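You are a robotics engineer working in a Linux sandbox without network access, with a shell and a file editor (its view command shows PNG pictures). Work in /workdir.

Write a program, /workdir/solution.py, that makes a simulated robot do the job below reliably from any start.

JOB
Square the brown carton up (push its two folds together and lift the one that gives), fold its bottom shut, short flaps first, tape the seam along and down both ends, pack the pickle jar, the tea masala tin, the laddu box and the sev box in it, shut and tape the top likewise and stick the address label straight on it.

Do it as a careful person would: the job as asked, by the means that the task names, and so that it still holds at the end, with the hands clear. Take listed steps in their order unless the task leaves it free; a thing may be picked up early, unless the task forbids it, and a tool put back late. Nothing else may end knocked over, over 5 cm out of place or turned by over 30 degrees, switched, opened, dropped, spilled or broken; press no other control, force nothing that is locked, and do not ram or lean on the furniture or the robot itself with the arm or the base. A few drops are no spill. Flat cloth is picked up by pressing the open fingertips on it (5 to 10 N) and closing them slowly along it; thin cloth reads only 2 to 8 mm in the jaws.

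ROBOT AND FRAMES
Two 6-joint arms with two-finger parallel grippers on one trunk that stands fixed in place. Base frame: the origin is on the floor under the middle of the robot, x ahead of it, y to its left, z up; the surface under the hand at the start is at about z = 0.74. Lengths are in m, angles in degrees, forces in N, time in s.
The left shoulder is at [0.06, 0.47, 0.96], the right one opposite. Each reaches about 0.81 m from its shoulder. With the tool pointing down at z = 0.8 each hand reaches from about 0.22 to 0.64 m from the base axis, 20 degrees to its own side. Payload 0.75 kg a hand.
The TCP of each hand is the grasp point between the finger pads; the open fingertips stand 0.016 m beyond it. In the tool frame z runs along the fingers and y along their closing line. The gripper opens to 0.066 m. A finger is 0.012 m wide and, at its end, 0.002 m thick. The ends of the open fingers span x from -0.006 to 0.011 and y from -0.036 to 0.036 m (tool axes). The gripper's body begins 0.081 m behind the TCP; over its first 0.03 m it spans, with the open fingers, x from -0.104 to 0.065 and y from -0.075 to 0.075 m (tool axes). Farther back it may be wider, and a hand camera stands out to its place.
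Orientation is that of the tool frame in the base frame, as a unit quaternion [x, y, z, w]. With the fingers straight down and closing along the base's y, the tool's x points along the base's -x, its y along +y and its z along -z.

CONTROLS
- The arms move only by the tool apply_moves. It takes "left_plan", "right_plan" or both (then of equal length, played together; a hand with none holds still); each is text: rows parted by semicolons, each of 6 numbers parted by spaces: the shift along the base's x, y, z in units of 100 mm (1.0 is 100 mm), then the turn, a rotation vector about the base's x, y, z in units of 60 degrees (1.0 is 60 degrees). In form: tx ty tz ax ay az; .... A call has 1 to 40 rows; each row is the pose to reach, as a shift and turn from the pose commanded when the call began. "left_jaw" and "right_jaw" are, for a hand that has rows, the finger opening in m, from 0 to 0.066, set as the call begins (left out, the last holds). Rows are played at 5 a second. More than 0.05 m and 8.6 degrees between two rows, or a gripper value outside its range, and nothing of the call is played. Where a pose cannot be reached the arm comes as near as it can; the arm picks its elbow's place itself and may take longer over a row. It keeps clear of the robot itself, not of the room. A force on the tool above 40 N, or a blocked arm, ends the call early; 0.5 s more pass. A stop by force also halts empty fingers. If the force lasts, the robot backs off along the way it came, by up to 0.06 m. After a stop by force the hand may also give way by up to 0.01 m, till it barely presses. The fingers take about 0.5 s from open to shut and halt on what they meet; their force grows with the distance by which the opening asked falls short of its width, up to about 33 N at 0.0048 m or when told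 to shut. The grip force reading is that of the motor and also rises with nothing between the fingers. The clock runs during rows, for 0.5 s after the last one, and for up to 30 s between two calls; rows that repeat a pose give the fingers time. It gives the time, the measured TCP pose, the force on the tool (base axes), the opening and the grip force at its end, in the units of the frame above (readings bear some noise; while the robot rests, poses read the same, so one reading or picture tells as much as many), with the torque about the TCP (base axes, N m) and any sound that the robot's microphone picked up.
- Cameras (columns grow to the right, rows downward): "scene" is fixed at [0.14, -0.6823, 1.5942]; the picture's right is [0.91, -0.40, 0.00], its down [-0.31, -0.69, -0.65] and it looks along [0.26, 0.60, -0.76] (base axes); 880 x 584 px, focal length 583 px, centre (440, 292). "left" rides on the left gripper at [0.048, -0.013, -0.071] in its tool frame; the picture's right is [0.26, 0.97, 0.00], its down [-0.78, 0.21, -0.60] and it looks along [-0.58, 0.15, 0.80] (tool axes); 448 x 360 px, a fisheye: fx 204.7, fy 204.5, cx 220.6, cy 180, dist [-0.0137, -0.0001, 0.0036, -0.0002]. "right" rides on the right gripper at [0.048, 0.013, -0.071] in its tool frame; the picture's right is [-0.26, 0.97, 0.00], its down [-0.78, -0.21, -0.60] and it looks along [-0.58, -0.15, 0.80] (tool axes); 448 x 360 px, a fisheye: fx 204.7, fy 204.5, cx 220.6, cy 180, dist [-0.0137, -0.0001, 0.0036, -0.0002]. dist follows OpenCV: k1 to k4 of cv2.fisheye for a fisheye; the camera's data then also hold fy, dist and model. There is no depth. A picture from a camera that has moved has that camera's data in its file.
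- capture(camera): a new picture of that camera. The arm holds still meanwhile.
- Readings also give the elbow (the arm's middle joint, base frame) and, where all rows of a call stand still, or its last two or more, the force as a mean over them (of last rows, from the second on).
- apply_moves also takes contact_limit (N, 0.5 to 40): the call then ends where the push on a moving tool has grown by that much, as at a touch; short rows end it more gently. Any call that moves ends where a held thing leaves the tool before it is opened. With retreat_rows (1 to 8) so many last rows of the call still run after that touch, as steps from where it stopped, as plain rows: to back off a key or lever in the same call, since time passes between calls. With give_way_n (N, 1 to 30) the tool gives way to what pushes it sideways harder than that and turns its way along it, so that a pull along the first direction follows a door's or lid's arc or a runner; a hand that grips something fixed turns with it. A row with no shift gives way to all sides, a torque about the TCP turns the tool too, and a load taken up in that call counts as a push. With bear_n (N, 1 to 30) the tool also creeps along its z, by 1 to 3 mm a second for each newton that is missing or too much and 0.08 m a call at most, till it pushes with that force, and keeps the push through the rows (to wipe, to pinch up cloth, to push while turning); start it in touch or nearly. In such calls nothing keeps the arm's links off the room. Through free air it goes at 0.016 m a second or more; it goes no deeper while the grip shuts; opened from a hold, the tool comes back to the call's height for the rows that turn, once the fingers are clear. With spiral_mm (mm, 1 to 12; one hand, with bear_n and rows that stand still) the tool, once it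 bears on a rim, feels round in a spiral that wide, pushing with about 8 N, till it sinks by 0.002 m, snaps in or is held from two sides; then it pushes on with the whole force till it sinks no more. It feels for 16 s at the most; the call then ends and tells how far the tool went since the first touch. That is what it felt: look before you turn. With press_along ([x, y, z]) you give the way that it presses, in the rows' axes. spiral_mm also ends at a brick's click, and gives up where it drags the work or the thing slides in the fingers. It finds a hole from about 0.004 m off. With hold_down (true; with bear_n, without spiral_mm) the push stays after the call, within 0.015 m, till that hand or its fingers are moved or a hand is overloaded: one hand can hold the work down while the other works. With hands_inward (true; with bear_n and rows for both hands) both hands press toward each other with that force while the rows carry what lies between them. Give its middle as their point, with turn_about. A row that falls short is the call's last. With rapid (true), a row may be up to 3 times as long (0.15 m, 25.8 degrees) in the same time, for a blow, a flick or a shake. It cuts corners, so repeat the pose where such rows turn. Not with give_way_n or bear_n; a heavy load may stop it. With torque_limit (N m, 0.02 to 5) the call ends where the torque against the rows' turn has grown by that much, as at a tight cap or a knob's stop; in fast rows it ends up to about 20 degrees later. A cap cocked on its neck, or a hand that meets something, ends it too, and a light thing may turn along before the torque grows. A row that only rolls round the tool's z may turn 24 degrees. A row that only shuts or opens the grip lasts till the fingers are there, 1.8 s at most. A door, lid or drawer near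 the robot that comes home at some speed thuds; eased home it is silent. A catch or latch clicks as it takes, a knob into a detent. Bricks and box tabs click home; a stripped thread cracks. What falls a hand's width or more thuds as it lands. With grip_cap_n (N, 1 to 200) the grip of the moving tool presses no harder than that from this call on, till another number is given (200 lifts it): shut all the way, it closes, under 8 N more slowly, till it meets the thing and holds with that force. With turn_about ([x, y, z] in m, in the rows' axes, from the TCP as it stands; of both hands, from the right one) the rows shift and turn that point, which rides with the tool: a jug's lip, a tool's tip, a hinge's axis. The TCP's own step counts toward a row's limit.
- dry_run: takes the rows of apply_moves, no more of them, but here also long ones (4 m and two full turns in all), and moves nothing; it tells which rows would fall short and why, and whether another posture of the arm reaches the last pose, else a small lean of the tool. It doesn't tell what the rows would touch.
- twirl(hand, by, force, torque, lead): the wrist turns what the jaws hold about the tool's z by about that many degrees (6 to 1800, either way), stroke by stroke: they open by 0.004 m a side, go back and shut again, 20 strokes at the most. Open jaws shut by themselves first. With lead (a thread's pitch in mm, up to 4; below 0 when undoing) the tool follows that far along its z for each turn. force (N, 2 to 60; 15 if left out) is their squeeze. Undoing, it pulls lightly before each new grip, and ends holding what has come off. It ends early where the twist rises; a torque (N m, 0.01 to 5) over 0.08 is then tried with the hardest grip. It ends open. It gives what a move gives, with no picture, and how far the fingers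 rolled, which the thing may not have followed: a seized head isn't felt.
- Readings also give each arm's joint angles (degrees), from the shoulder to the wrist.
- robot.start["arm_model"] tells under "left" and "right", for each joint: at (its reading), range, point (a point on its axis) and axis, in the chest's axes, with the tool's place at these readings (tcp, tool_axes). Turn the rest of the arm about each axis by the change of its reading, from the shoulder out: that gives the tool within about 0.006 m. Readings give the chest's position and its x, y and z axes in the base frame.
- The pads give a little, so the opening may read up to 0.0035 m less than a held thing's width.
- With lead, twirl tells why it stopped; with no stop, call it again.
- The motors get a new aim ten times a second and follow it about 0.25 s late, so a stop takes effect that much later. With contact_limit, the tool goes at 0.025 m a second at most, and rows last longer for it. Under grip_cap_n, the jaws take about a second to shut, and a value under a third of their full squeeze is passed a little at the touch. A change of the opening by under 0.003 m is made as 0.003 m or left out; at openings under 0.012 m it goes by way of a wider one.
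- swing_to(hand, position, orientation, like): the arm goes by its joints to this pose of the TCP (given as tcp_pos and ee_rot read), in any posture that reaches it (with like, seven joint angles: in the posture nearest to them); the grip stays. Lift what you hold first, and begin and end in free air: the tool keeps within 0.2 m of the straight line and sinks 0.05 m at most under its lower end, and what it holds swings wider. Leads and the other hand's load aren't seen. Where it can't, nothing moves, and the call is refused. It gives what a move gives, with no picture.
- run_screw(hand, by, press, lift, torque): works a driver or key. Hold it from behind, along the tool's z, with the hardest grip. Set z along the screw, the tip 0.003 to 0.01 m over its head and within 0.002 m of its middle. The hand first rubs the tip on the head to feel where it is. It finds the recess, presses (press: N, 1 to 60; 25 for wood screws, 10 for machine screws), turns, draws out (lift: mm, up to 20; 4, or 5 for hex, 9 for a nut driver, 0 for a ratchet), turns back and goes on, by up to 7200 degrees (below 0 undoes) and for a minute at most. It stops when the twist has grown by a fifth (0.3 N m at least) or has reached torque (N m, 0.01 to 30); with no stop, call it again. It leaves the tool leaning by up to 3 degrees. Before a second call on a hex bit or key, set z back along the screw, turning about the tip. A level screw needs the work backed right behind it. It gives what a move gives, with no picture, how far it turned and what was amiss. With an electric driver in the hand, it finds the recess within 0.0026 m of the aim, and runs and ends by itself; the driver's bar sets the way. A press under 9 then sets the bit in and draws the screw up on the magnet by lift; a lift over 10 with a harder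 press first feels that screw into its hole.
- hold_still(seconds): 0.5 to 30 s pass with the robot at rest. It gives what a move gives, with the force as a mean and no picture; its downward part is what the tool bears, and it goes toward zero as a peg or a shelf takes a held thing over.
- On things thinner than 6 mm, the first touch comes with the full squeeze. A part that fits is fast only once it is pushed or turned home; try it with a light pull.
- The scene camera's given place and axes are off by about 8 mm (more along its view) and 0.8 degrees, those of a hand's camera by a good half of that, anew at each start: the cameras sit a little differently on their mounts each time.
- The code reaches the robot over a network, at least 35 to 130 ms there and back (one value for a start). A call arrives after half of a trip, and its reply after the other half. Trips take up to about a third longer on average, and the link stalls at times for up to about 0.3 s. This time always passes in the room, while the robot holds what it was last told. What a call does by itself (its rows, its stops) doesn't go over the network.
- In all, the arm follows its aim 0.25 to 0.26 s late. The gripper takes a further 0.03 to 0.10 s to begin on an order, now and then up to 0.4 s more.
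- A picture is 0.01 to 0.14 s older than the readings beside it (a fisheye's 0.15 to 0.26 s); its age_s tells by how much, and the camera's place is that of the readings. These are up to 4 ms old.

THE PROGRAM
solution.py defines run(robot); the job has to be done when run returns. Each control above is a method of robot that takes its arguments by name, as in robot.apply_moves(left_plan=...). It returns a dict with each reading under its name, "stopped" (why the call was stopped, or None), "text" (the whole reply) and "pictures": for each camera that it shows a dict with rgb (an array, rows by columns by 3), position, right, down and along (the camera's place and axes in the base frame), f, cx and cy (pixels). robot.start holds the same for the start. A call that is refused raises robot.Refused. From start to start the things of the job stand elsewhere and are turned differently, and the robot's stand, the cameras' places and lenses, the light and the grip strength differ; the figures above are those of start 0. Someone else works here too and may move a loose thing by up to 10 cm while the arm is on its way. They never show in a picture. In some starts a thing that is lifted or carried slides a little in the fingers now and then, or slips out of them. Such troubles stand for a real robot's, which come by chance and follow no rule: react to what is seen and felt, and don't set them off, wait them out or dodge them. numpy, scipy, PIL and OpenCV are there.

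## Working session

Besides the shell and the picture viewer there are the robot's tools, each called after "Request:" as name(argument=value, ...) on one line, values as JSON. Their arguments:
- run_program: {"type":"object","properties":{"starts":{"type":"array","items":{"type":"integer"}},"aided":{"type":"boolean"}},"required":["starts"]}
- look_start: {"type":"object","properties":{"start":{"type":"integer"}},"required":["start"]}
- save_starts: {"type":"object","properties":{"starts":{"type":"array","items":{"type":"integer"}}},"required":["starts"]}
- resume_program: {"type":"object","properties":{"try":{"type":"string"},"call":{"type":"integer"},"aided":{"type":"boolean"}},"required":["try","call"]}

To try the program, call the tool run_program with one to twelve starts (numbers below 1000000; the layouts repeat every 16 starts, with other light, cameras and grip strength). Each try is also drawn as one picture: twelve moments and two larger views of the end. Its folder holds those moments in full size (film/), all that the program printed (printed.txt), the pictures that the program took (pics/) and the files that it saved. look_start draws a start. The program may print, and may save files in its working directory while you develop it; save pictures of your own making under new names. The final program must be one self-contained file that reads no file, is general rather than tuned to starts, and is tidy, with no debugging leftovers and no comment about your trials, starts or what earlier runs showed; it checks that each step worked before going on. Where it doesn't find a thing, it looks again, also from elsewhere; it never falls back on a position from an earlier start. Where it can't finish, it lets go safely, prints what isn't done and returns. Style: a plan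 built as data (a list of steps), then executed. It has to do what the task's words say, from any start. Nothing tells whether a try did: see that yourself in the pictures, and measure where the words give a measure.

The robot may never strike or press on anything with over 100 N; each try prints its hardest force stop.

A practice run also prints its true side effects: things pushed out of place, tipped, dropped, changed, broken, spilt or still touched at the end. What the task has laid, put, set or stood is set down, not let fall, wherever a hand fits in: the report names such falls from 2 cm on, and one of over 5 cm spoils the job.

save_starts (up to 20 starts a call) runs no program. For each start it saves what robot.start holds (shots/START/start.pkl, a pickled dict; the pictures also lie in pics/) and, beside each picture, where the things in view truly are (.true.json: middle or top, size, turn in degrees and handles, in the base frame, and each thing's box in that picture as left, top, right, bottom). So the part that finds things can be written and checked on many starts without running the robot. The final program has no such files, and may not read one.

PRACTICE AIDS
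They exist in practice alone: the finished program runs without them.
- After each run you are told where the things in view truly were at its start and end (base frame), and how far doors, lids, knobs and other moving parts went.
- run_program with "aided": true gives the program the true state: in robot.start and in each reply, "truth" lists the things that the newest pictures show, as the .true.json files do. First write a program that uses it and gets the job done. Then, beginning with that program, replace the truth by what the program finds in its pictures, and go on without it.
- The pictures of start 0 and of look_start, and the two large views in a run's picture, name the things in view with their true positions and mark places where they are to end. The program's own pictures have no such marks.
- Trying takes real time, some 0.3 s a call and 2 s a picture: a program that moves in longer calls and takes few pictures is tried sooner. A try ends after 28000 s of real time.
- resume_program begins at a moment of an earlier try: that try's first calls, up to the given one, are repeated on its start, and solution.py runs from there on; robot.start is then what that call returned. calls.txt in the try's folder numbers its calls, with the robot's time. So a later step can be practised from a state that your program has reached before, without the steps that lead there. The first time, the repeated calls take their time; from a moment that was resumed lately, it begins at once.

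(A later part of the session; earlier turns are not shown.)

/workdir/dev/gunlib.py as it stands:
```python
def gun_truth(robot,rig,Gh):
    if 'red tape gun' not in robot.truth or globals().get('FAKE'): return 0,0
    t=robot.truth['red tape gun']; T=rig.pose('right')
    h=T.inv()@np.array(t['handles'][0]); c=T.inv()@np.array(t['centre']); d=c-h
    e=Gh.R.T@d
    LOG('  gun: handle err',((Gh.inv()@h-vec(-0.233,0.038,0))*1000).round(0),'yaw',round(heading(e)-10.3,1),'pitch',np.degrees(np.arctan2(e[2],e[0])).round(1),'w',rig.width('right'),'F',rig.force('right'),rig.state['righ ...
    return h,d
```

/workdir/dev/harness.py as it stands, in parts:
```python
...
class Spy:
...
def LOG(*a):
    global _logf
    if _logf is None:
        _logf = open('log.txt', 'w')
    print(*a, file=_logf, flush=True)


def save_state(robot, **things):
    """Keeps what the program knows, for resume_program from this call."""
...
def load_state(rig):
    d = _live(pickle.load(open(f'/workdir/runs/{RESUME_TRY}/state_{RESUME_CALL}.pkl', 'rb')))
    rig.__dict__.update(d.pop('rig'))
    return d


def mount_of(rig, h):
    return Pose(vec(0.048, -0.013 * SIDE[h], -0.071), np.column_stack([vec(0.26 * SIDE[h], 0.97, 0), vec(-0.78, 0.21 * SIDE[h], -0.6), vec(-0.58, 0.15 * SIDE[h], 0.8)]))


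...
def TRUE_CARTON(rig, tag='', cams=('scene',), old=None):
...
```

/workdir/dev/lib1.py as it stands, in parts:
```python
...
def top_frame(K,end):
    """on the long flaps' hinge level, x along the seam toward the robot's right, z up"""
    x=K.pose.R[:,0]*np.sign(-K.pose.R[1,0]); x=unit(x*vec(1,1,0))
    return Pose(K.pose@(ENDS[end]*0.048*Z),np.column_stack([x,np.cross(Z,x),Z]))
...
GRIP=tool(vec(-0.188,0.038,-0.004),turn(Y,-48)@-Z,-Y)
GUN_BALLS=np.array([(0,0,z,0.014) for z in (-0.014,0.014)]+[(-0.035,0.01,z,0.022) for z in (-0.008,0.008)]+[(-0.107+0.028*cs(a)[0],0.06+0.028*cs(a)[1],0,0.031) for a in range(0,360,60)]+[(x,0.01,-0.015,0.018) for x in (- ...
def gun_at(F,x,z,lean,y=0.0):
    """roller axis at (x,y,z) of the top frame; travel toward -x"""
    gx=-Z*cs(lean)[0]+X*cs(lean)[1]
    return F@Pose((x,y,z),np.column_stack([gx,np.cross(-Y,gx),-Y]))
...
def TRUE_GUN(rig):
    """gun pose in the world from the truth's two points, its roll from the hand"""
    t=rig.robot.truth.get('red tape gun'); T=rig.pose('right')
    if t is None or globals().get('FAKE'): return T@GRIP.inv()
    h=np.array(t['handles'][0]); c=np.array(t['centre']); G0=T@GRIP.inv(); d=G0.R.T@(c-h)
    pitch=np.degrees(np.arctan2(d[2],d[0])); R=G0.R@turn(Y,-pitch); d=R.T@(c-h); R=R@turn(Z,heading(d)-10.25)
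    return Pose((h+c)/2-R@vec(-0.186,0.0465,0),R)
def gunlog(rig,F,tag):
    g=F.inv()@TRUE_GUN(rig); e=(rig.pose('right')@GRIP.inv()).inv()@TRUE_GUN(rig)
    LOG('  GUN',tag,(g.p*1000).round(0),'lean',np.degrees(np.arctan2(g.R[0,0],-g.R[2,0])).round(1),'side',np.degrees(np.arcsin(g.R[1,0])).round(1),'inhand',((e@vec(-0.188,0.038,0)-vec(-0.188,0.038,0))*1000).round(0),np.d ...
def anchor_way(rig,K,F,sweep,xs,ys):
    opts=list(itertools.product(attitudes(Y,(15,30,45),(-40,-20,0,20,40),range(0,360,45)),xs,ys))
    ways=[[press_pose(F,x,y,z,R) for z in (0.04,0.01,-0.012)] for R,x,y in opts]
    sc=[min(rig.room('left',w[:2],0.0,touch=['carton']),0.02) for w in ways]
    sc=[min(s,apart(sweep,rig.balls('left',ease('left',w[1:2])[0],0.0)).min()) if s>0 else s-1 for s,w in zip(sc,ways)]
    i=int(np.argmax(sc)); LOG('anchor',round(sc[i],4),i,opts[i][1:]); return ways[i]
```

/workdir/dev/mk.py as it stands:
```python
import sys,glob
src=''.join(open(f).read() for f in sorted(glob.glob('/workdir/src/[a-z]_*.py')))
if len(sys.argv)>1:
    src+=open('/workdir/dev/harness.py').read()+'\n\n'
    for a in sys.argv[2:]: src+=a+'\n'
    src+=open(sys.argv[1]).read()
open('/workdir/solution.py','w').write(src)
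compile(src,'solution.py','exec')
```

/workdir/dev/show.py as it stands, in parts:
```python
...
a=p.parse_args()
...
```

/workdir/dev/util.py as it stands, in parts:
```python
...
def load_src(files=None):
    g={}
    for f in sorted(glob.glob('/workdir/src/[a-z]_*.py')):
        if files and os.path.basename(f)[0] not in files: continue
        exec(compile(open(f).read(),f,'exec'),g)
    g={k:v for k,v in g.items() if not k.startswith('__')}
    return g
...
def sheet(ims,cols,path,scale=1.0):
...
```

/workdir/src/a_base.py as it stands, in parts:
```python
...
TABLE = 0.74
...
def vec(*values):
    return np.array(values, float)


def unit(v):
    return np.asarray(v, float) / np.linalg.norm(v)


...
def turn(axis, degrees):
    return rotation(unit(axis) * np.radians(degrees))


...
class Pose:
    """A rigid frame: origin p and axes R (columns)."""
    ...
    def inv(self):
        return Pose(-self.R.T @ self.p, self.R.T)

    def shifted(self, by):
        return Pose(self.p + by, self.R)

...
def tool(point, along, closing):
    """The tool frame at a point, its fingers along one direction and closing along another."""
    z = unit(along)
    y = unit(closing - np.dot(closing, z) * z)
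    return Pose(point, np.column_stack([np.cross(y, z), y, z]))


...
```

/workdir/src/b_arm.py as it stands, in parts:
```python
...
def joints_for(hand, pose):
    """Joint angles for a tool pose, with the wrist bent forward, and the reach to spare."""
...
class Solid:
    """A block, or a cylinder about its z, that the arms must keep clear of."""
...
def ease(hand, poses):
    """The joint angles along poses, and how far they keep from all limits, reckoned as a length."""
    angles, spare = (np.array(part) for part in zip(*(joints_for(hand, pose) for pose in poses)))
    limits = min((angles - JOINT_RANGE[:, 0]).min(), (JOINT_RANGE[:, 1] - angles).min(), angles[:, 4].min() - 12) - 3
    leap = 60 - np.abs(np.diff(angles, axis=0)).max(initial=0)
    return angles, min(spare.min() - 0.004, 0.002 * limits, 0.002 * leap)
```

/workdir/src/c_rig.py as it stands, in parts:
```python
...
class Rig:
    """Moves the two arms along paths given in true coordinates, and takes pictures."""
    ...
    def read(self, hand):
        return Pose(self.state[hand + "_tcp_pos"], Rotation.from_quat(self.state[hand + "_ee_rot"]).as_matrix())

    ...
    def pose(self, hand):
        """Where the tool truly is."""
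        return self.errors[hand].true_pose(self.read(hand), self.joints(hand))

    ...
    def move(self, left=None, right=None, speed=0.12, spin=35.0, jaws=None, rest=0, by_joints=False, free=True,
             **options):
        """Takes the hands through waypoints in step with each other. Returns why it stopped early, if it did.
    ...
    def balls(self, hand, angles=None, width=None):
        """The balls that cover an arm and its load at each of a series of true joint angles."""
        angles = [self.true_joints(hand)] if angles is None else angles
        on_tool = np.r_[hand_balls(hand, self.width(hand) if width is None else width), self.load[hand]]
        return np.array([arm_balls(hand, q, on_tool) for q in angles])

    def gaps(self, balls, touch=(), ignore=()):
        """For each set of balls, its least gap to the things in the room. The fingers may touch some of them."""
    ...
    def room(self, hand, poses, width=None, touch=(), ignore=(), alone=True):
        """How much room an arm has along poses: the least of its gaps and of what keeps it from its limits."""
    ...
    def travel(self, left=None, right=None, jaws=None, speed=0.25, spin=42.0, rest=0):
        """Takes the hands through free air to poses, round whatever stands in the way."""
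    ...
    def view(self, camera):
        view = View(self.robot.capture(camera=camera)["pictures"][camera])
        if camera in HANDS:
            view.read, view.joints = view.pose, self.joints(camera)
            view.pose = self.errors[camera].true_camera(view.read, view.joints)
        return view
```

View /workdir/tmp/a.png

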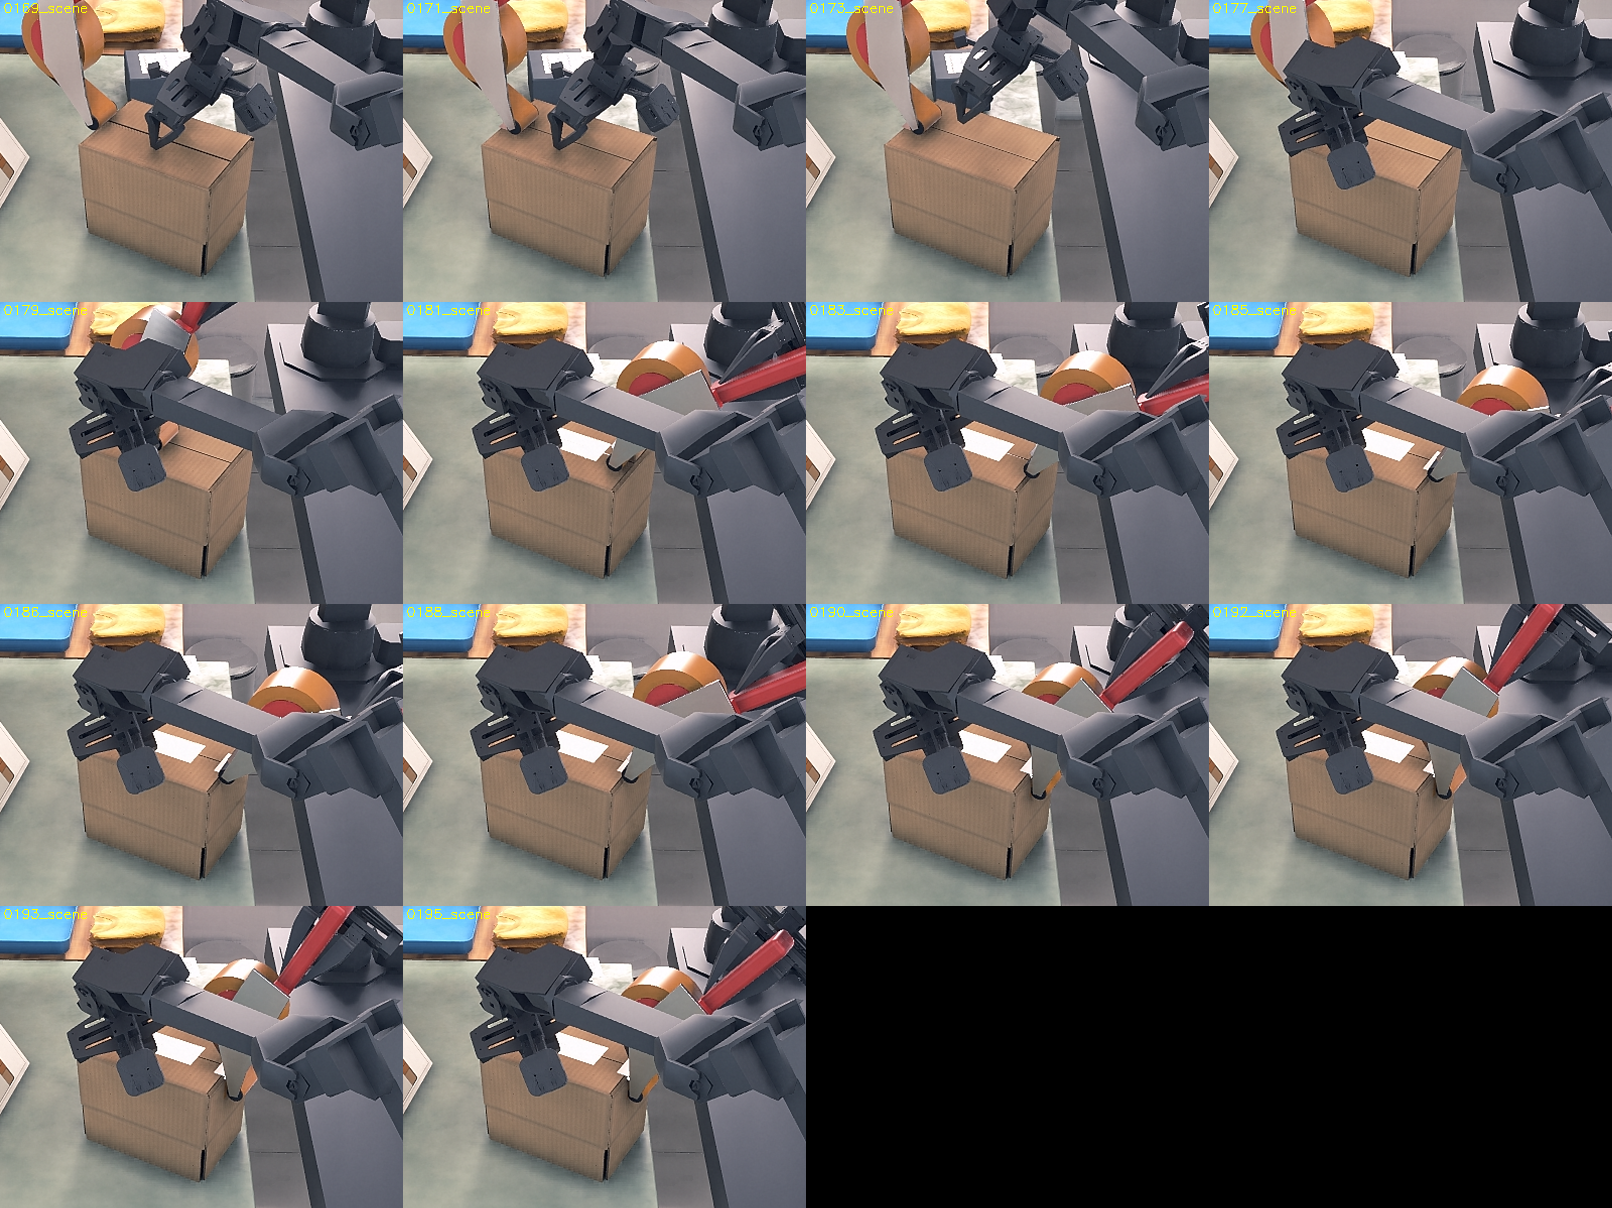

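```bash
cd /workdir
cat >> dev/lib1.py <<'E'
ROLLER=Pose((0.002,0.005,0))
def inspect(rig,F,spots):
    for tgt,gaze,dist in spots:
        best=[]
        for ro in range(0,360,30):
            M=mount_of(None,'left'); g=F.R@unit(vec(*gaze)); cam=tool(F@vec(*tgt)-g*dist,g,turn(g,ro)@np.cross(g,vec(0.3,0.2,1))); cam=Pose(cam.p,cam.R@turn(X,-17))
            T=cam@Pose(M.p,Rotation.from_matrix(M.R).as_matrix()).inv(); best.append((min(rig.room('left',[T],0.066,alone=False),0.03)-1e-5*np.abs(ease('left',[T])[0][0,[3,5]]).sum(),ro,T))
        s,ro,T=max(best,key=lambda b:b[0]); LOG('look',round(s,3),ro)
        if s>0.005: rig.travel(left=T,jaws={'left':0.066},rest=2); rig.view('left')
E
cat > dev/e_21.py <<'E'
exec(open('/workdir/dev/lib1.py').read())
def run(robot):
    robot=Spy(robot); rig=Rig(robot); S=load_state(rig); K=S['K']; end='bottom'; F=top_frame(K,end); W=S['W']
    rig.view('right'); grip=(TRUE_GUN(rig)@ROLLER).inv()@rig.pose('right'); LOG(grip.p)
    def P(pts): return [gun_at(F,*p)@grip for p in pts]
    def go(tag,*pts,free=False,cams=('scene',),**k):
        rig.move(right=P(pts),speed=0.04,spin=20,rest=1,free=free,**k)
        for c in cams: rig.view(c)
        gunlog(rig,F,tag)
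    go('near',(0.145,-0.045,-8),free=True)
    go('near',(0.13,-0.052,-8),free=True)
    go('press',(0.097,-0.052,-10))
    go('up',(0.097,-0.028,-10))
    go('up',(0.097,-0.01,-10))
    go('corner',(0.108,0.004,-6),(0.109,0.012,-3),(0.100,0.009,0))
    go('top',(0.09,0.006,0),(0.07,0.005,0))
    rest=[(0.0,0.005,22),(-0.09,0.005,52),(-0.112,0.006,57),(-0.12,0.002,58),(-0.116,-0.008,58),(-0.108,-0.02,58),(-0.108,-0.05,58),(-0.111,-0.052,35)]
    sweep=rig.balls('right',ease('right',P([(0.07,0.005,0),(0.035,0.005,11),(-0.045,0.005,37)]+rest))[0]); LOG('ease',ease('right',P(rest))[1])
    V=anchor_way(rig,K,F,sweep,(0.0,0.04,0.08),(0.052,))
    rig.move(left=W[1],speed=0.06)
    rig.travel(left=V[0],jaws={'left':0},speed=0.15); rig.move(left=V[1:],speed=0.05,rest=1,free=False); K=TRUE_CARTON(rig,'anchor',old=K)
    save_state(robot,rig=rig,K=K,G=S['G'],V=V,grip=grip)
    go('end',*rest[:2]); go('round',*rest[2:4]); go('round',*rest[4:6]); go('down',rest[6]); TRUE_CARTON(rig,'down',old=K)
    save_state(robot,rig=rig,K=K,G=S['G'],V=V,grip=grip)
    go('tilt',(-0.108,-0.05,47)); go('tilt',(-0.111,-0.05,38)); go('tilt',(-0.115,-0.05,30))
    go('away',(-0.15,-0.05,40)); go('away',(-0.16,0.05,40),free=True)
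    rig.move(left=V[0]); rig.travel(right=S['G'].shifted(Z*0.15)@GRIP,speed=0.15,spin=30); K=TRUE_CARTON(rig,'done',old=K)
    save_state(robot,rig=rig,K=K,G=S['G'],V=V,grip=grip)
    inspect(rig,F,[((0,0,0),(0,0,-1),0.2),((-0.1,0,-0.02),(1,-0.2,-0.9),0.17),((0.1,0,-0.02),(-0.35,-0.6,-0.8),0.17),((0.1,0,-0.02),(-0.3,-0.3,-1),0.17)])
E
python3 dev/mk.py dev/e_21.py 'RESUME_CALL=156' "RESUME_TRY='042_start1'"; python3 dev/fake.py; cut -c1-150 tmp/fake/log.txt | grep -v " mv" | grep -v GUN | tail -5
```

```text
fake ok, sim s 63
== state saved at call 199  t 347.6
look 0.009 210
look 0.03 330
look -0.17 0
look -0.188 270
```

Request:
resume_program(try="042_start1", call=156, aided=true)

```text
start 1: the program ran to its end; ended at 363 s after 47 calls; force stops 0; side effects: tape gun is still touched; picture: runs/044_start1/film.png
truly, at the start (base frame, m): brown carton middle [0.427, 0.05, 0.742], turned -91.0 degrees; pickle jar middle [0.53, 0.464, 0.78], turned -54.0 degrees; brown carton inside top [0.384, 0.051, 0.813], turned -91.0 degrees; tea masala tin middle [0.576, 0.379, 0.779], turned -68.0 degrees; laddu box middle [0.44, 0.415, 0.764], turned -59.0 degrees; sev box middle [0.486, 0.33, 0.766], turned -59.0 degrees; address label middle [0.382, -0.46, 0.815], turned -82.0 degrees; brown carton back bottom flap middle [0.34, -0.088, 0.751], turned to 0.0 degrees (shut 90.0, open 0.0); brown carton front bottom flap middle [0.343, 0.052, 0.742], turned to 0.0 degrees (shut 90.0, open 0.0); brown carton back wall middle [0.424, -0.09, 0.751], turned to 178.0 degrees (shut 90.0, open 0.0); brown carton left bottom flap middle [0.347, 0.087, 0.748], turned to 0.0 degrees (shut 90.0, open 0.0); brown carton left wall middle [0.427,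 0.085, 0.748], turned to 2.0 degrees (shut 90.0, open 0.0); brown carton back top flap middle [0.508, -0.091, 0.751], turned to 0.0 degrees (shut 90.0, open 0.0); brown carton front top flap middle [0.51, 0.049, 0.742], turned to 0.0 degrees (shut 90.0, open 0.0); brown carton left top flap middle [0.507, 0.084, 0.748], turned to 0.0 degrees (shut 90.0, open 0.0); yellow tray middle [0.505, 0.395, 0.746], turned -62.0 degrees
truly, at the end (base frame, m): brown carton middle [0.35, -0.113, 0.859], turned -29.0 degrees; pickle jar middle [0.53, 0.464, 0.78], turned -54.0 degrees; brown carton inside top [0.384, -0.05, 0.901], turned -29.0 degrees; tea masala tin middle [0.576, 0.379, 0.779], turned -68.0 degrees; laddu box middle [0.44, 0.415, 0.764], turned -59.0 degrees; sev box middle [0.486, 0.33, 0.766], turned -59.0 degrees; address label middle [0.382, -0.46, 0.815], turned -82.0 degrees; red tape gun middle [0.45, -0.297, 0.913], turned -12.0 degrees; brown carton left bottom flap middle [0.322, -0.016, 0.903], turned to 89.7 degrees (shut 90.0, open 0.0); brown carton left wall middle [0.291, 0.001, 0.859], turned to 89.8 degrees (shut 90.0, open 0.0); brown carton front bottom flap middle [0.367, -0.082, 0.907], turned to 89.5 degrees (shut 90.0, open 0.0); brown carton back bottom flap middle [0.402, -0.019, 0.907], turned to 90.0 degrees (shut 90.0, open 0.0); brown carton left top flap middle [0.291, 0.001, 0.779], turned to -0.0 degrees (shut 90.0, open 0.0); brown carton back wall middle [0.419, 0.013, 0.859], turned to 90.2 degrees (shut 90.0, open 0.0); label feeder middle [0.408, -0.457, 0.777], turned -82.0 degrees; brown carton right bottom flap middle [0.447, -0.085, 0.903], turned to 89.7 degrees (shut 90.0, open 0.0)
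truly, parts that move: brown carton back bottom flap turns from 90 (shut) to 0 (open) degrees: 0 at the start, 0 to 90.3 on the way, 90 at the end; brown carton front bottom flap turns from 90 (shut) to 0 (open) degrees: 0 at the start, 0 to 90.3 on the way, 89.5 at the end; brown carton back wall turns from 90 (shut) to 0 (open) degrees: 178 at the start, 90.1 to 178 on the way, 90.2 at the end; brown carton left bottom flap turns from 90 (shut) to 0 (open) degrees: 0 at the start, 0 to 90 on the way, 89.7 at the end; brown carton left wall turns from 90 (shut) to 0 (open) degrees: 2 at the start, 2 to 89.9 on the way, 89.8 at the end; brown carton back top flap turns from 90 (shut) to 0 (open) degrees: 0 at the start, -0.5 to 1.7 on the way, 1 at the end; brown carton front top flap turns from 90 (shut) to 0 (open) degrees: 0 at the start, 0 to 0 on the way, 0 at the end; brown carton left top flap turns from 90 (shut) to 0 (open) degrees: 0 at the start, 0 to 0 on the way, -0 at the end
```

```bash
cd /workdir; cat $(ls -d runs/*|tail -1)/log.txt | cut -c1-170 | grep -v " mv";  cd dev; python3 show.py -a 195 -c 3 -s 1.2 -crop 280,0,680,300
```

```text
[-0.196   0.0315 -0.0072]
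  GUN near [142.   2. -46.] lean -7.8 side 0.6 inhand [7. 2. 2.] [8.3 0.1] w 0.0218 F [ 3.  5. -2.] Ty 0.08
  GUN near [126.   3. -50.] lean -7.8 side 0.6 inhand [7. 2. 2.] [8.3 0.3] w 0.0218 F [ 4.  7. -2.] Ty 0.13
  GUN press [118.   1. -53.] lean -4.6 side 1.0 inhand [8. 1. 2.] [8.1 3.8] w 0.0221 F [ 9.  7. -2.] Ty -0.61
  GUN up [116.   0. -26.] lean -4.6 side 1.0 inhand [8. 1. 1.] [7.8 3.5] w 0.0221 F [-1. -6. -8.] Ty -0.72
  GUN up [115.   1. -12.] lean -5.2 side 0.7 inhand [7. 1. 1.] [7.8 3.2] w 0.0221 F [-2. -6. -7.] Ty -0.53
  GUN corner [106.   6.  12.] lean 1.7 side 1.0 inhand [8. 1. 0.] [8.  0.8] w 0.0218 F [6. 6. 0.] Ty -0.15
  [170] {'heard': 'rip'}
  GUN top [71.  6. 15.] lean 1.7 side 1.0 inhand [8. 1. 0.] [7.4 1.2] w 0.0218 F [4. 5. 2.] Ty 0.21
ease 0.04615565298634927
anchor 0.02 171 (0.0, 0.052)
  [172] {'heard': 'rip'}
  K anchor [176] [ 0.383 -0.052  0.859] x -28.8 -0.0 zup 180.0 th 89.9 bottom:90,90,90,90 top:2?,0,0?,0?
== state saved at call 176  t 320.6
  [177] {'heard': 'rip, rip, rip'}
  [178] {'heard': 'rip, rip'}
  GUN end [-92.   6.  12.] lean 54.2 side 0.6 inhand [ 8. -0. -4.] [6.5 0.9] w 0.0218 F [ 3. -4. -4.] Ty 0.11
  GUN round [-126.    8.    2.] lean 58.8 side 0.9 inhand [ 8. -1. -4.] [ 6.9 -0.1] w 0.0218 F [ 6. -5. -4.] Ty 0.38
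  [182] {'heard': 'snap, rip'}
  GUN round [-126.    8.  -32.] lean 54.9 side 1.5 inhand [ 9. -0. -4.] [ 7.2 -3.3] w 0.0223 F [-7.  5. -4.] Ty 0.73
  GUN down [-126.    7.  -63.] lean 54.3 side 1.5 inhand [ 9. -1. -4.] [ 7.3 -3.8] w 0.0223 F [-5.  1. -2.] Ty 0.75
  K down [186] [ 0.384 -0.051  0.859] x -28.6 -0.0 zup 180.0 th 89.8 bottom:90,90,90,90 top:2?,0,0?,0?
== state saved at call 186  t 336.4
  GUN tilt [-125.    8.  -59.] lean 43.8 side 1.3 inhand [ 9.  0. -4.] [ 7.7 -3.6] w 0.0223 F [-5.  5. -5.] Ty 0.4
  [189] {'heard': 'snap'}
  GUN tilt [-130.    8.  -57.] lean 34.3 side 1.4 inhand [ 9.  0. -3.] [ 8.1 -4.1] w 0.0223 F [-4.  6. -4.] Ty 0.34
  GUN tilt [-136.    6.  -52.] lean 26.7 side 0.8 inhand [ 9.  0. -3.] [ 7.7 -3.8] w 0.0223 F [-4.  6. -2.] Ty 0.24
  GUN away [-167.    6.  -55.] lean 36.8 side 0.9 inhand [10.  0. -4.] [ 7.4 -4.1] w 0.0223 F [ 4. -5. -5.] Ty 0.35
  GUN away [-178.    9.   44.] lean 37.2 side 0.8 inhand [ 9. -0. -4.] [ 7.4 -4. ] w 0.0223 F [ 4. -6. -7.] Ty 0.29
  K done [199] [ 0.384 -0.05   0.859] x -28.7 -0.0 zup 180.0 th 89.8 bottom:90,90,90,90 top:2?,1,0?,0?
== state saved at call 199  t 354.6
look 0.009 210
look 0.03 330
look -0.17 0
look -0.188 270
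/workdir/runs/044_start1 4
```

View /workdir/tmp/a.png

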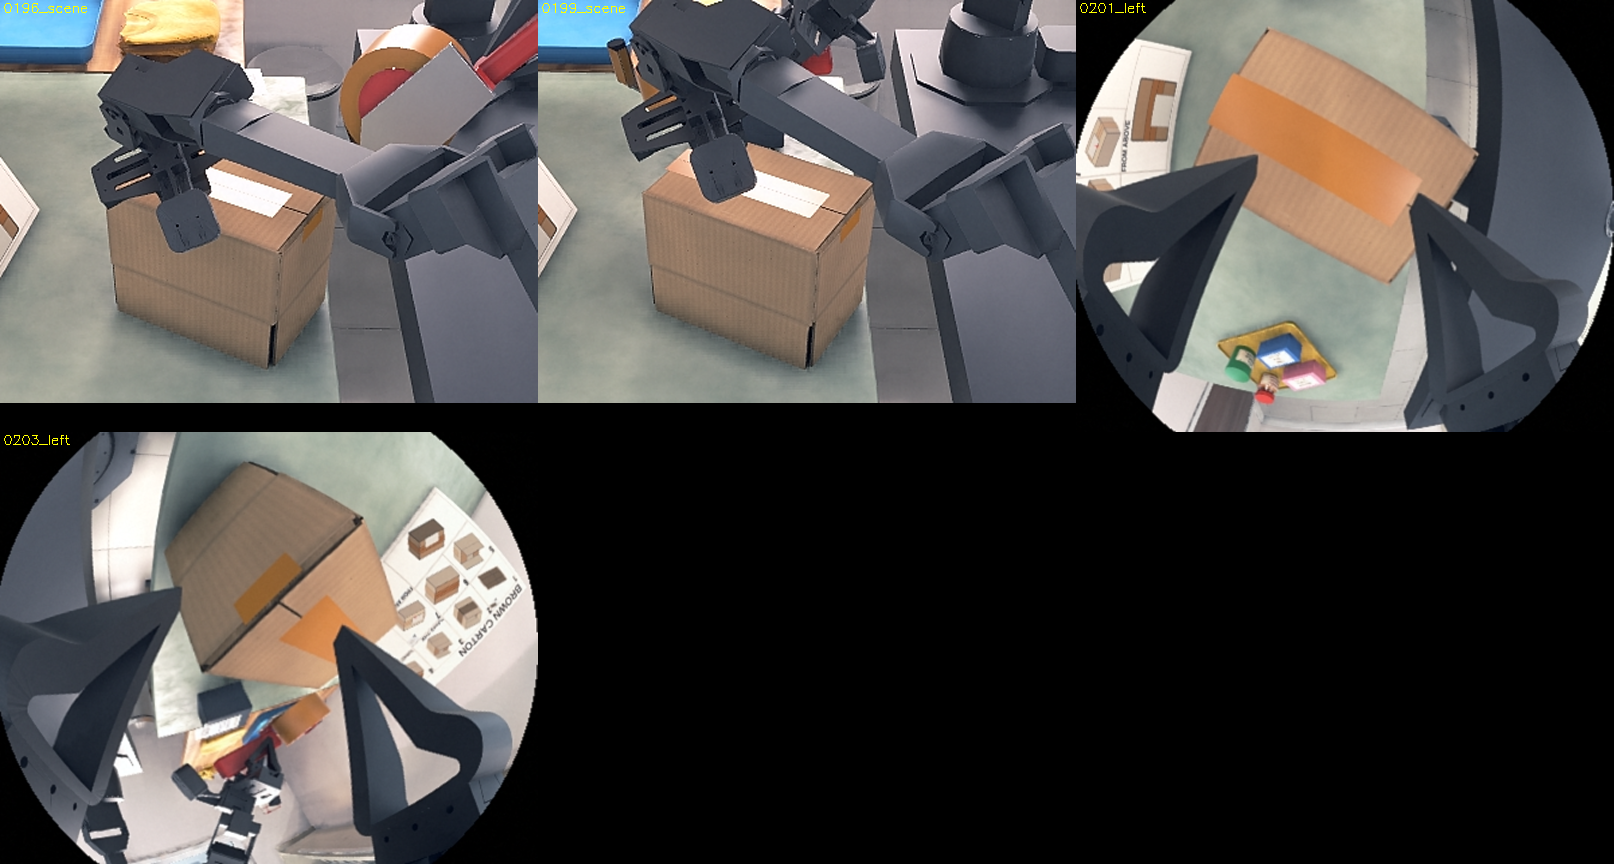

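```bash
cd /workdir/dev; python3 show.py -a 177 -b 194 -k scene -c 4 -s 0.9 -crop 490,90,600,200 -o a; python3 show.py -r 043 -a 180 -b 190 -k scene -c 5 -s 0.72 -crop 490,90,600,200 -o b; python3 - <<'E'
from util import *
sheet(['/workdir/tmp/a.png','/workdir/tmp/b.png'],1,'/workdir/tmp/a.png')
im=np.array(Image.open('/workdir/tmp/a.png')); Image.fromarray(im[:648+260]).save('/workdir/tmp/a.png')
E
```

```text
/workdir/runs/044_start1 9
/workdir/runs/043_start1 6
```

View /workdir/tmp/a.png

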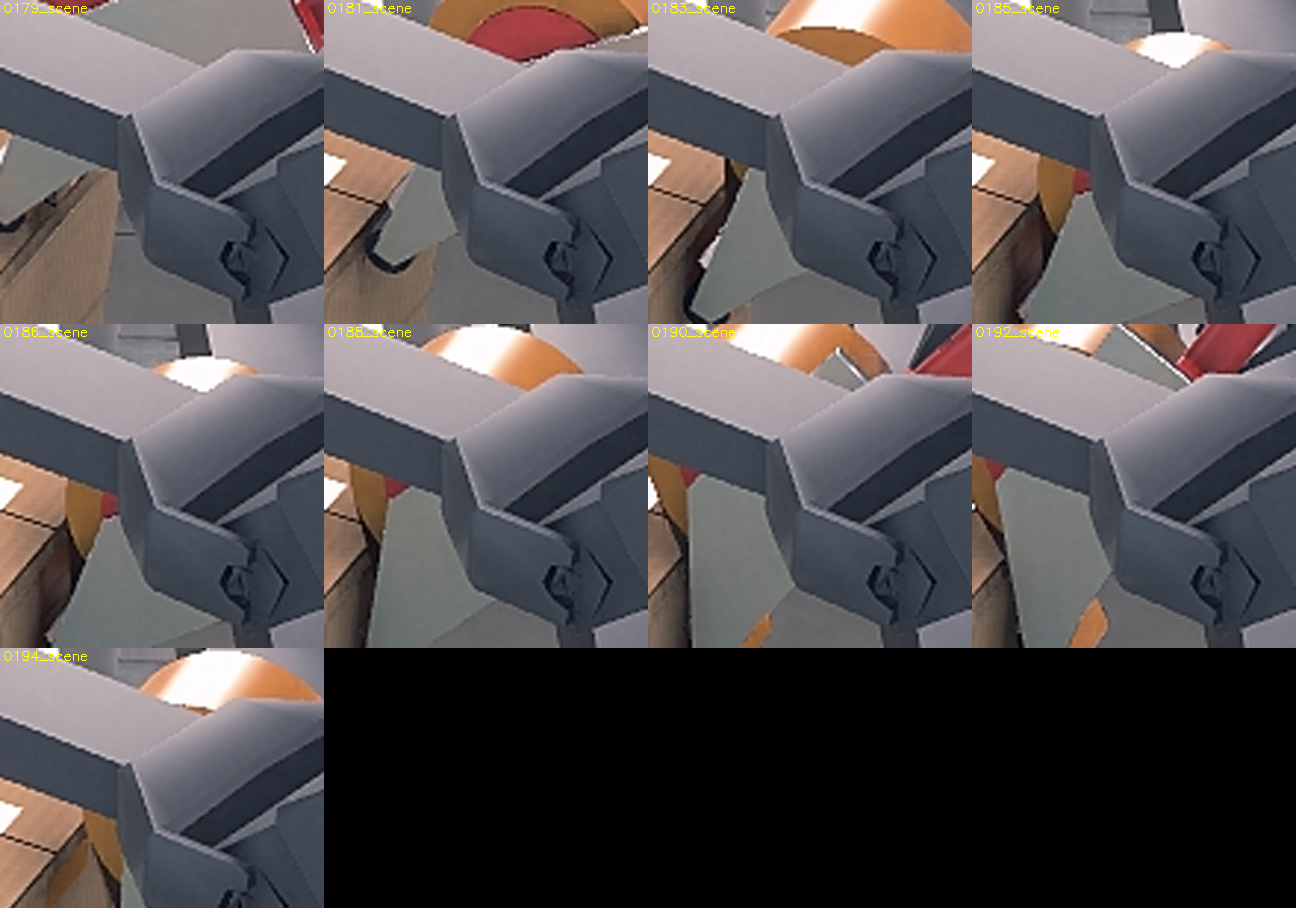

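```bash
cd /workdir; grep -E "mv .*'r'|GUN" runs/044_start1/log.txt | cut -c1-140 | head -24; python3 - <<'E'
import pickle
f=open('runs/044_start1/log.pkl','rb')
while True:
    try: r=pickle.load(f)
    except EOFError: break
    if r['name']=='apply_moves' and 'heard' in r['reply']: print(r['n'],len(r['kw'].get('right_plan','').split(';')),r['reply']['time_s'],r['reply']['heard'],[l for l in r['reply']['text'].split('\n') if 'heard' in l])
E
```

```text
   mv 158 ('r', [1, -1, -4, 0, 0, 0], [5, 3, -2])
  GUN near [142.   2. -46.] lean -7.8 side 0.6 inhand [7. 2. 2.] [8.3 0.1] w 0.0218 F [ 3.  5. -2.] Ty 0.08
   mv 160 ('r', [0, 0, -1, 0, 0, 0], [7, 4, -2])
  GUN near [126.   3. -50.] lean -7.8 side 0.6 inhand [7. 2. 2.] [8.3 0.3] w 0.0218 F [ 4.  7. -2.] Ty 0.13
   mv 162 ('r', [6, -7, 3, 0, -2, 0], [11, 2, -2])
  GUN press [118.   1. -53.] lean -4.6 side 1.0 inhand [8. 1. 2.] [8.1 3.8] w 0.0221 F [ 9.  7. -2.] Ty -0.61
   mv 164 ('r', [5, -7, 6, 0, -2, 0], [-3, -5, -8])
  GUN up [116.   0. -26.] lean -4.6 side 1.0 inhand [8. 1. 1.] [7.8 3.5] w 0.0221 F [-1. -6. -8.] Ty -0.72
   mv 166 ('r', [6, -5, 2, 0, -2, 0], [-5, -4, -7])
  GUN up [115.   1. -12.] lean -5.2 side 0.7 inhand [7. 1. 1.] [7.8 3.2] w 0.0221 F [-2. -6. -7.] Ty -0.53
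   mv 168 ('r', [5, -2, 4, 0, -1, 0], [8, 2, 0])
  GUN corner [106.   6.  12.] lean 1.7 side 1.0 inhand [8. 1. 0.] [8.  0.8] w 0.0218 F [6. 6. 0.] Ty -0.15
   mv 170 ('r', [1, 0, 11, 1, -1, 0], [6, 3, 2])
  GUN top [71.  6. 15.] lean 1.7 side 1.0 inhand [8. 1. 0.] [7.4 1.2] w 0.0218 F [4. 5. 2.] Ty 0.21
   mv 178 ('r', [-4, 1, 7, -1, -1, 2], [1, -5, -4])
  GUN end [-92.   6.  12.] lean 54.2 side 0.6 inhand [ 8. -0. -4.] [6.5 0.9] w 0.0218 F [ 3. -4. -4.] Ty 0.11
   mv 180 ('r', [-4, 2, 4, -1, 0, 2], [2, -7, -4])
  GUN round [-126.    8.    2.] lean 58.8 side 0.9 inhand [ 8. -1. -4.] [ 6.9 -0.1] w 0.0218 F [ 6. -5. -4.] Ty 0.38
   mv 182 ('r', [-8, 2, 1, -1, 0, 2], [-4, 8, -4])
  GUN round [-126.    8.  -32.] lean 54.9 side 1.5 inhand [ 9. -0. -4.] [ 7.2 -3.3] w 0.0223 F [-7.  5. -4.] Ty 0.73
   mv 184 ('r', [-7, 1, 3, 0, 0, 2], [-4, 3, -2])
  GUN down [-126.    7.  -63.] lean 54.3 side 1.5 inhand [ 9. -1. -4.] [ 7.3 -3.8] w 0.0223 F [-5.  1. -2.] Ty 0.75
   mv 187 ('r', [-5, 1, 2, 0, 0, 2], [-2, 7, -5])
  GUN tilt [-125.    8.  -59.] lean 43.8 side 1.3 inhand [ 9.  0. -4.] [ 7.7 -3.6] w 0.0223 F [-5.  5. -5.] Ty 0.4
170 5 305.5 rip ['heard: rip']
172 1 307.4 rip ['heard: rip']
177 22 325.7 rip, rip, rip ['heard: rip, rip, rip']
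178 21 330.6 rip, rip ['heard: rip, rip']
182 5 334.7 snap, rip ['heard: snap, rip']
189 5 340.2 snap ['heard: snap']
```

```bash
cd /workdir
cat > dev/map1.py <<'E'
from util import *
G=load_src(); globals().update(G); exec(open('/workdir/dev/lib1.py').read())
class R: start=pickle.load(open('/workdir/shots/1/start.pkl','rb'))
rig=Rig(R); grip=Pose((-0.196,0.0315,-0.007),turn(Y,-8)@GRIP.R); Gh=grip.inv(); rig.load['right']=np.c_[Gh@GUN_BALLS[:,:3],GUN_BALLS[:,3]]
rig.solids['leaflet']=[Solid(Pose((0.61,0,TABLE),turn(Y,30))@Pose((0.1,0,0.15)),(0.1,0.25,0.17))]
for h in (0.166,0.096):
  for yaw in (0,-15,-30,-45,-60,-75):
    row=[]
    for x,y in ((0.36,-0.04),(0.39,-0.1),(0.39,-0.04),(0.39,0.04),(0.43,-0.04),(0.43,0.04)):
        F=Pose((x,y,TABLE+h),turn(Z,yaw))
        def ok(px,pz,l): return rig.room('right',[gun_at(F,px,pz,l)@grip],0.022)>0.004
        a=[l for l in range(0,-100,-5) if ok(0.121,-0.05,l) and ok(0.121,0,l)]
        b=[l for l in range(30,115,5) if ok(-0.121,-0.07,l) and ok(-0.121,-0.02,l)]
        row.append(f"{min(a) if a else '--':>4}/{max(b) if b else '--':<4}")
    print(h,yaw,*row)
E
cd dev; python3 map1.py
```

```text
0.166 0   --/75     --/75     --/75     --/75     --/75     --/75  
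0.166 -15    0/75      0/75     --/75     --/75     --/75     --/75  
0.166 -30  -20/70    -15/75    -10/75     --/--     --/75     --/--  
0.166 -45  -75/--    -65/50    -65/--    -60/--    -30/--     --/--  
0.166 -60  -85/--    -85/--    -85/--    -85/--    -85/--    -85/--  
0.166 -75  -85/--    -85/--    -85/--    -85/--    -85/--    -85/--  
0.096 0   --/35     --/50     --/50     --/50     --/55     --/55  
0.096 -15  -10/40    -10/50      0/50     --/50     --/60     --/60  
0.096 -30  -30/50    -25/55    -20/55     -5/35     -5/60     --/30  
0.096 -45  -50/35    -50/55    -50/35    -50/--    -40/30    -35/--  
0.096 -60  -50/--    -50/30    -50/--    -50/--    -50/--    -50/--  
0.096 -75  -50/--    -50/--    -50/--    -50/--    -50/--    -50/--  
```

```bash
cd /workdir/dev; cat > map2.py <<'E'
exec(open('map1.py').read().split('for h in (0.166')[0])
for h,yaw,x,y in ((0.166,-45,0.39,-0.04),(0.166,-60,0.39,-0.1),(0.096,-45,0.39,-0.04),(0.096,-30,0.39,-0.04),(0.166,-30,0.39,-0.04)):
    F=Pose((x,y,TABLE+h),turn(Z,yaw)); print(h,yaw,x,y)
    for px,pz,l in ((0.121,-0.05,-50),(0.121,-0.05,-30),(-0.121,0,30),(-0.121,-0.07,35),(-0.121,-0.07,55),(-0.121,-0.07,70)):
        P=gun_at(F,px,pz,l)@grip; q,sp=joints_for('right',P); print('   ',l,q.round(0),round(sp,3),round(rig.gaps(rig.balls('right',[q],0.022))[0],3),P.p.round(2))
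E
python3 map2.py
```

```text
0.166 -45 0.39 -0.04
    -50 [  6.  47.  54.  59.  82. -33.] 0.041 0.06 [ 0.6  -0.24  0.96]
    -30 [ 14.  31.  65.  43.  70. -32.] 0.066 0.089 [ 0.57 -0.21  1.01]
    30 [ 84.  52.  11. -43.  99.  15.] -0.012 0.121 [0.26 0.1  1.09]
    35 [ 86.  54.  24. -47.  92.  24.] 0.004 0.082 [0.25 0.11 1.01]
    55 [ 92.  69.  11. -63. 101.  17.] -0.042 0.075 [0.21 0.15 0.97]
    70 [ 95.  76.  11. -74. 105.  13.] -0.072 0.048 [0.19 0.17 0.93]
0.166 -60 0.39 -0.1
    -50 [ -6.  26.  92.  63.  71. -47.] 0.143 0.08 [ 0.54 -0.35  0.96]
    -30 [  5.  12.  96.  46.  58. -36.] 0.157 0.102 [ 0.52 -0.31  1.01]
    30 [ 80.  53.  11. -46. 106.  23.] -0.022 0.138 [0.3  0.07 1.09]
    35 [ 81.  61.  11. -49. 103.  26.] -0.011 0.079 [0.29 0.08 1.01]
    55 [ 87.  69.  11. -63. 109.  21.] -0.068 0.071 [0.26 0.13 0.97]
    70 [ 89.  76.  11. -73. 113.  16.] -0.102 0.046 [0.25 0.16 0.93]
0.096 -45 0.39 -0.04
    -50 [  6.  52.  58.  60.  77. -41.] 0.05 0.01 [ 0.6  -0.24  0.89]
    -30 [ 14.  34.  73.  47.  62. -41.] 0.087 0.032 [ 0.57 -0.21  0.94]
    30 [ 84.  46.  37. -42.  85.  28.] 0.016 0.082 [0.26 0.1  1.02]
    35 [ 86.  52.  42. -47.  81.  35.] 0.022 0.012 [0.25 0.11 0.94]
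    55 [ 92.  75.  11. -62.  99.  22.] -0.034 0.01 [0.21 0.15 0.9 ]
    70 [ 95.  82.  11. -72. 103.  19.] -0.072 -0.015 [0.19 0.17 0.86]
0.096 -30 0.39 -0.04
    -50 [ 12.  76.  11.  58.  98. -26.] -0.048 0.008 [ 0.65 -0.18  0.89]
    -30 [ 17.  61.  24.  43.  86. -33.] 0.004 0.021 [ 0.61 -0.16  0.94]
    30 [ 85.  25.  73. -43.  65.  29.] 0.086 0.082 [0.23 0.06 1.02]
    35 [ 88.  32.  78. -51.  61.  40.] 0.1 0.012 [0.21 0.07 0.94]
    55 [ 97.  49.  63. -64.  78.  40.] 0.061 0.012 [0.17 0.1  0.9 ]
    70 [101.  65.  47. -73.  89.  34.] 0.029 -0.023 [0.14 0.11 0.86]
0.166 -30 0.39 -0.04
    -50 [ 12.  70.  11.  59. 101. -21.] -0.055 0.053 [ 0.65 -0.18  0.96]
    -30 [ 17.  60.  11.  43.  96. -24.] -0.014 0.065 [ 0.61 -0.16  1.01]
    30 [ 85.  25.  60. -39.  75.  19.] 0.054 0.111 [0.23 0.06 1.09]
    35 [ 88.  28.  71. -47.  68.  30.] 0.079 0.08 [0.21 0.07 1.01]
    55 [ 97.  44.  59. -63.  82.  32.] 0.052 0.066 [0.17 0.1  0.97]
    70 [101.  58.  47. -73.  91.  28.] 0.03 0.039 [0.14 0.11 0.93]
```

```bash
cd /workdir; cat > dev/e_22.py <<'E'
exec(open('/workdir/dev/lib1.py').read())
def run(robot):
    robot=Spy(robot); rig=Rig(robot); S=load_state(rig); K=S['K']; end='bottom'; F=top_frame(K,end); V=S['V']
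    rig.move(left=V[1:],speed=0.05,rest=1,free=False)
    rig.view('right'); grip=S['grip']
    def P(pts): return [gun_at(F,*p)@grip for p in pts]
    def go(tag,*pts,free=False,cams=('scene',),**k):
        rig.move(right=P(pts),speed=0.06,spin=20,rest=1,free=free,**k)
        for c in cams: rig.view(c)
        if cams: gunlog(rig,F,tag)
    rig.travel(right=P([(-0.0,0.06,60,-0.015)])[0],speed=0.15,spin=30); rig.view('scene')
    grip=(TRUE_GUN(rig)@ROLLER).inv()@rig.pose('right')
    y=-0.02
    for lean,pen in ((82,0.026),(74,0.026),(66,0.026),(58,0.026),(50,0.008),(50,0.014),(50,0.02)):
        x=-0.03
        go('free',(x,0.035,lean,y),(x,0.022,lean,y),free=True)
        go('press',(x,0.014-pen,lean,y),cams=())
        go(f'roll {lean} {pen}',(x-0.03,0.014-pen,lean,y))
        go('lift',(x-0.03,0.045,lean,y),cams=(),free=True)
E
python3 dev/mk.py dev/e_22.py 'RESUME_CALL=199' "RESUME_TRY='044_start1'"; python3 dev/fake.py
```

```text
fake ok, sim s 47
```

Request:
resume_program(try="044_start1", call=199, aided=true)

```text
start 1: the program ran to its end; ended at 410 s after 46 calls; force stops 0; side effects: parcel back bottom is still touched; tape gun is still touched; picture: runs/045_start1/film.png
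truly, at the start (base frame, m): brown carton middle [0.427, 0.05, 0.742], turned -91.0 degrees; pickle jar middle [0.53, 0.464, 0.78], turned -54.0 degrees; brown carton inside top [0.384, 0.051, 0.813], turned -91.0 degrees; tea masala tin middle [0.576, 0.379, 0.779], turned -68.0 degrees; laddu box middle [0.44, 0.415, 0.764], turned -59.0 degrees; sev box middle [0.486, 0.33, 0.766], turned -59.0 degrees; address label middle [0.382, -0.46, 0.815], turned -82.0 degrees; brown carton back bottom flap middle [0.34, -0.088, 0.751], turned to 0.0 degrees (shut 90.0, open 0.0); brown carton front bottom flap middle [0.343, 0.052, 0.742], turned to 0.0 degrees (shut 90.0, open 0.0); brown carton back wall middle [0.424, -0.09, 0.751], turned to 178.0 degrees (shut 90.0, open 0.0); brown carton left bottom flap middle [0.347, 0.087, 0.748], turned to 0.0 degrees (shut 90.0, open 0.0); brown carton left wall middle [0.427, 0.085, 0.748], turned to 2.0 degrees (shut 90.0, open 0.0); brown carton back top flap middle [0.508, -0.091, 0.751], turned to 0.0 degrees (shut 90.0, open 0.0); brown carton front top flap middle [0.51, 0.049, 0.742], turned to 0.0 degrees (shut 90.0, open 0.0); brown carton left top flap middle [0.507, 0.084, 0.748], turned to 0.0 degrees (shut 90.0, open 0.0); yellow tray middle [0.505, 0.395, 0.746], turned -62.0 degrees
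truly, at the end (base frame, m): brown carton middle [0.347, -0.119, 0.859], turned -29.0 degrees; pickle jar middle [0.53, 0.464, 0.78], turned -54.0 degrees; brown carton inside top [0.381, -0.057, 0.901], turned -29.0 degrees; tea masala tin middle [0.576, 0.379, 0.779], turned -68.0 degrees; laddu box middle [0.44, 0.415, 0.764], turned -59.0 degrees; sev box middle [0.486, 0.33, 0.766], turned -59.0 degrees; address label middle [0.382, -0.46, 0.815], turned -82.0 degrees; brown carton back bottom flap middle [0.399, -0.025, 0.907], turned to 90.3 degrees (shut 90.0, open 0.0); brown carton back wall middle [0.416, 0.006, 0.859], turned to 90.3 degrees (shut 90.0, open 0.0); brown carton right bottom flap middle [0.444, -0.091, 0.903], turned to 90.0 degrees (shut 90.0, open 0.0); brown carton front bottom flap middle [0.364, -0.088, 0.907], turned to 89.2 degrees (shut 90.0, open 0.0); red tape gun middle [0.253, -0.003, 1.086], turned -31.0 degrees; brown carton left bottom flap middle [0.319, -0.022, 0.903], turned to 90.0 degrees (shut 90.0, open 0.0); brown carton right wall middle [0.475, -0.108, 0.859], turned to 89.7 degrees (shut 90.0, open 0.0); brown carton left wall middle [0.288, -0.005, 0.859], turned to 89.7 degrees (shut 90.0, open 0.0); brown carton back top flap middle [0.418, 0.009, 0.775], turned to -3.9 degrees (shut 90.0, open 0.0)
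truly, parts that move: brown carton back bottom flap turns from 90 (shut) to 0 (open) degrees: 0 at the start, 0 to 90.3 on the way, 90.3 at the end; brown carton front bottom flap turns from 90 (shut) to 0 (open) degrees: 0 at the start, 0 to 90.3 on the way, 89.2 at the end; brown carton back wall turns from 90 (shut) to 0 (open) degrees: 178 at the start, 90.1 to 178 on the way, 90.3 at the end; brown carton left bottom flap turns from 90 (shut) to 0 (open) degrees: 0 at the start, 0 to 90 on the way, 90 at the end; brown carton left wall turns from 90 (shut) to 0 (open) degrees: 2 at the start, 2 to 89.9 on the way, 89.7 at the end; brown carton back top flap turns from 90 (shut) to 0 (open) degrees: 0 at the start, -4.2 to 1.7 on the way, -3.9 at the end; brown carton front top flap turns from 90 (shut) to 0 (open) degrees: 0 at the start, 0 to 0 on the way, 0 at the end; brown carton left top flap turns from 90 (shut) to 0 (open) degrees: 0 at the start, 0 to 0 on the way, 0 at the end
```

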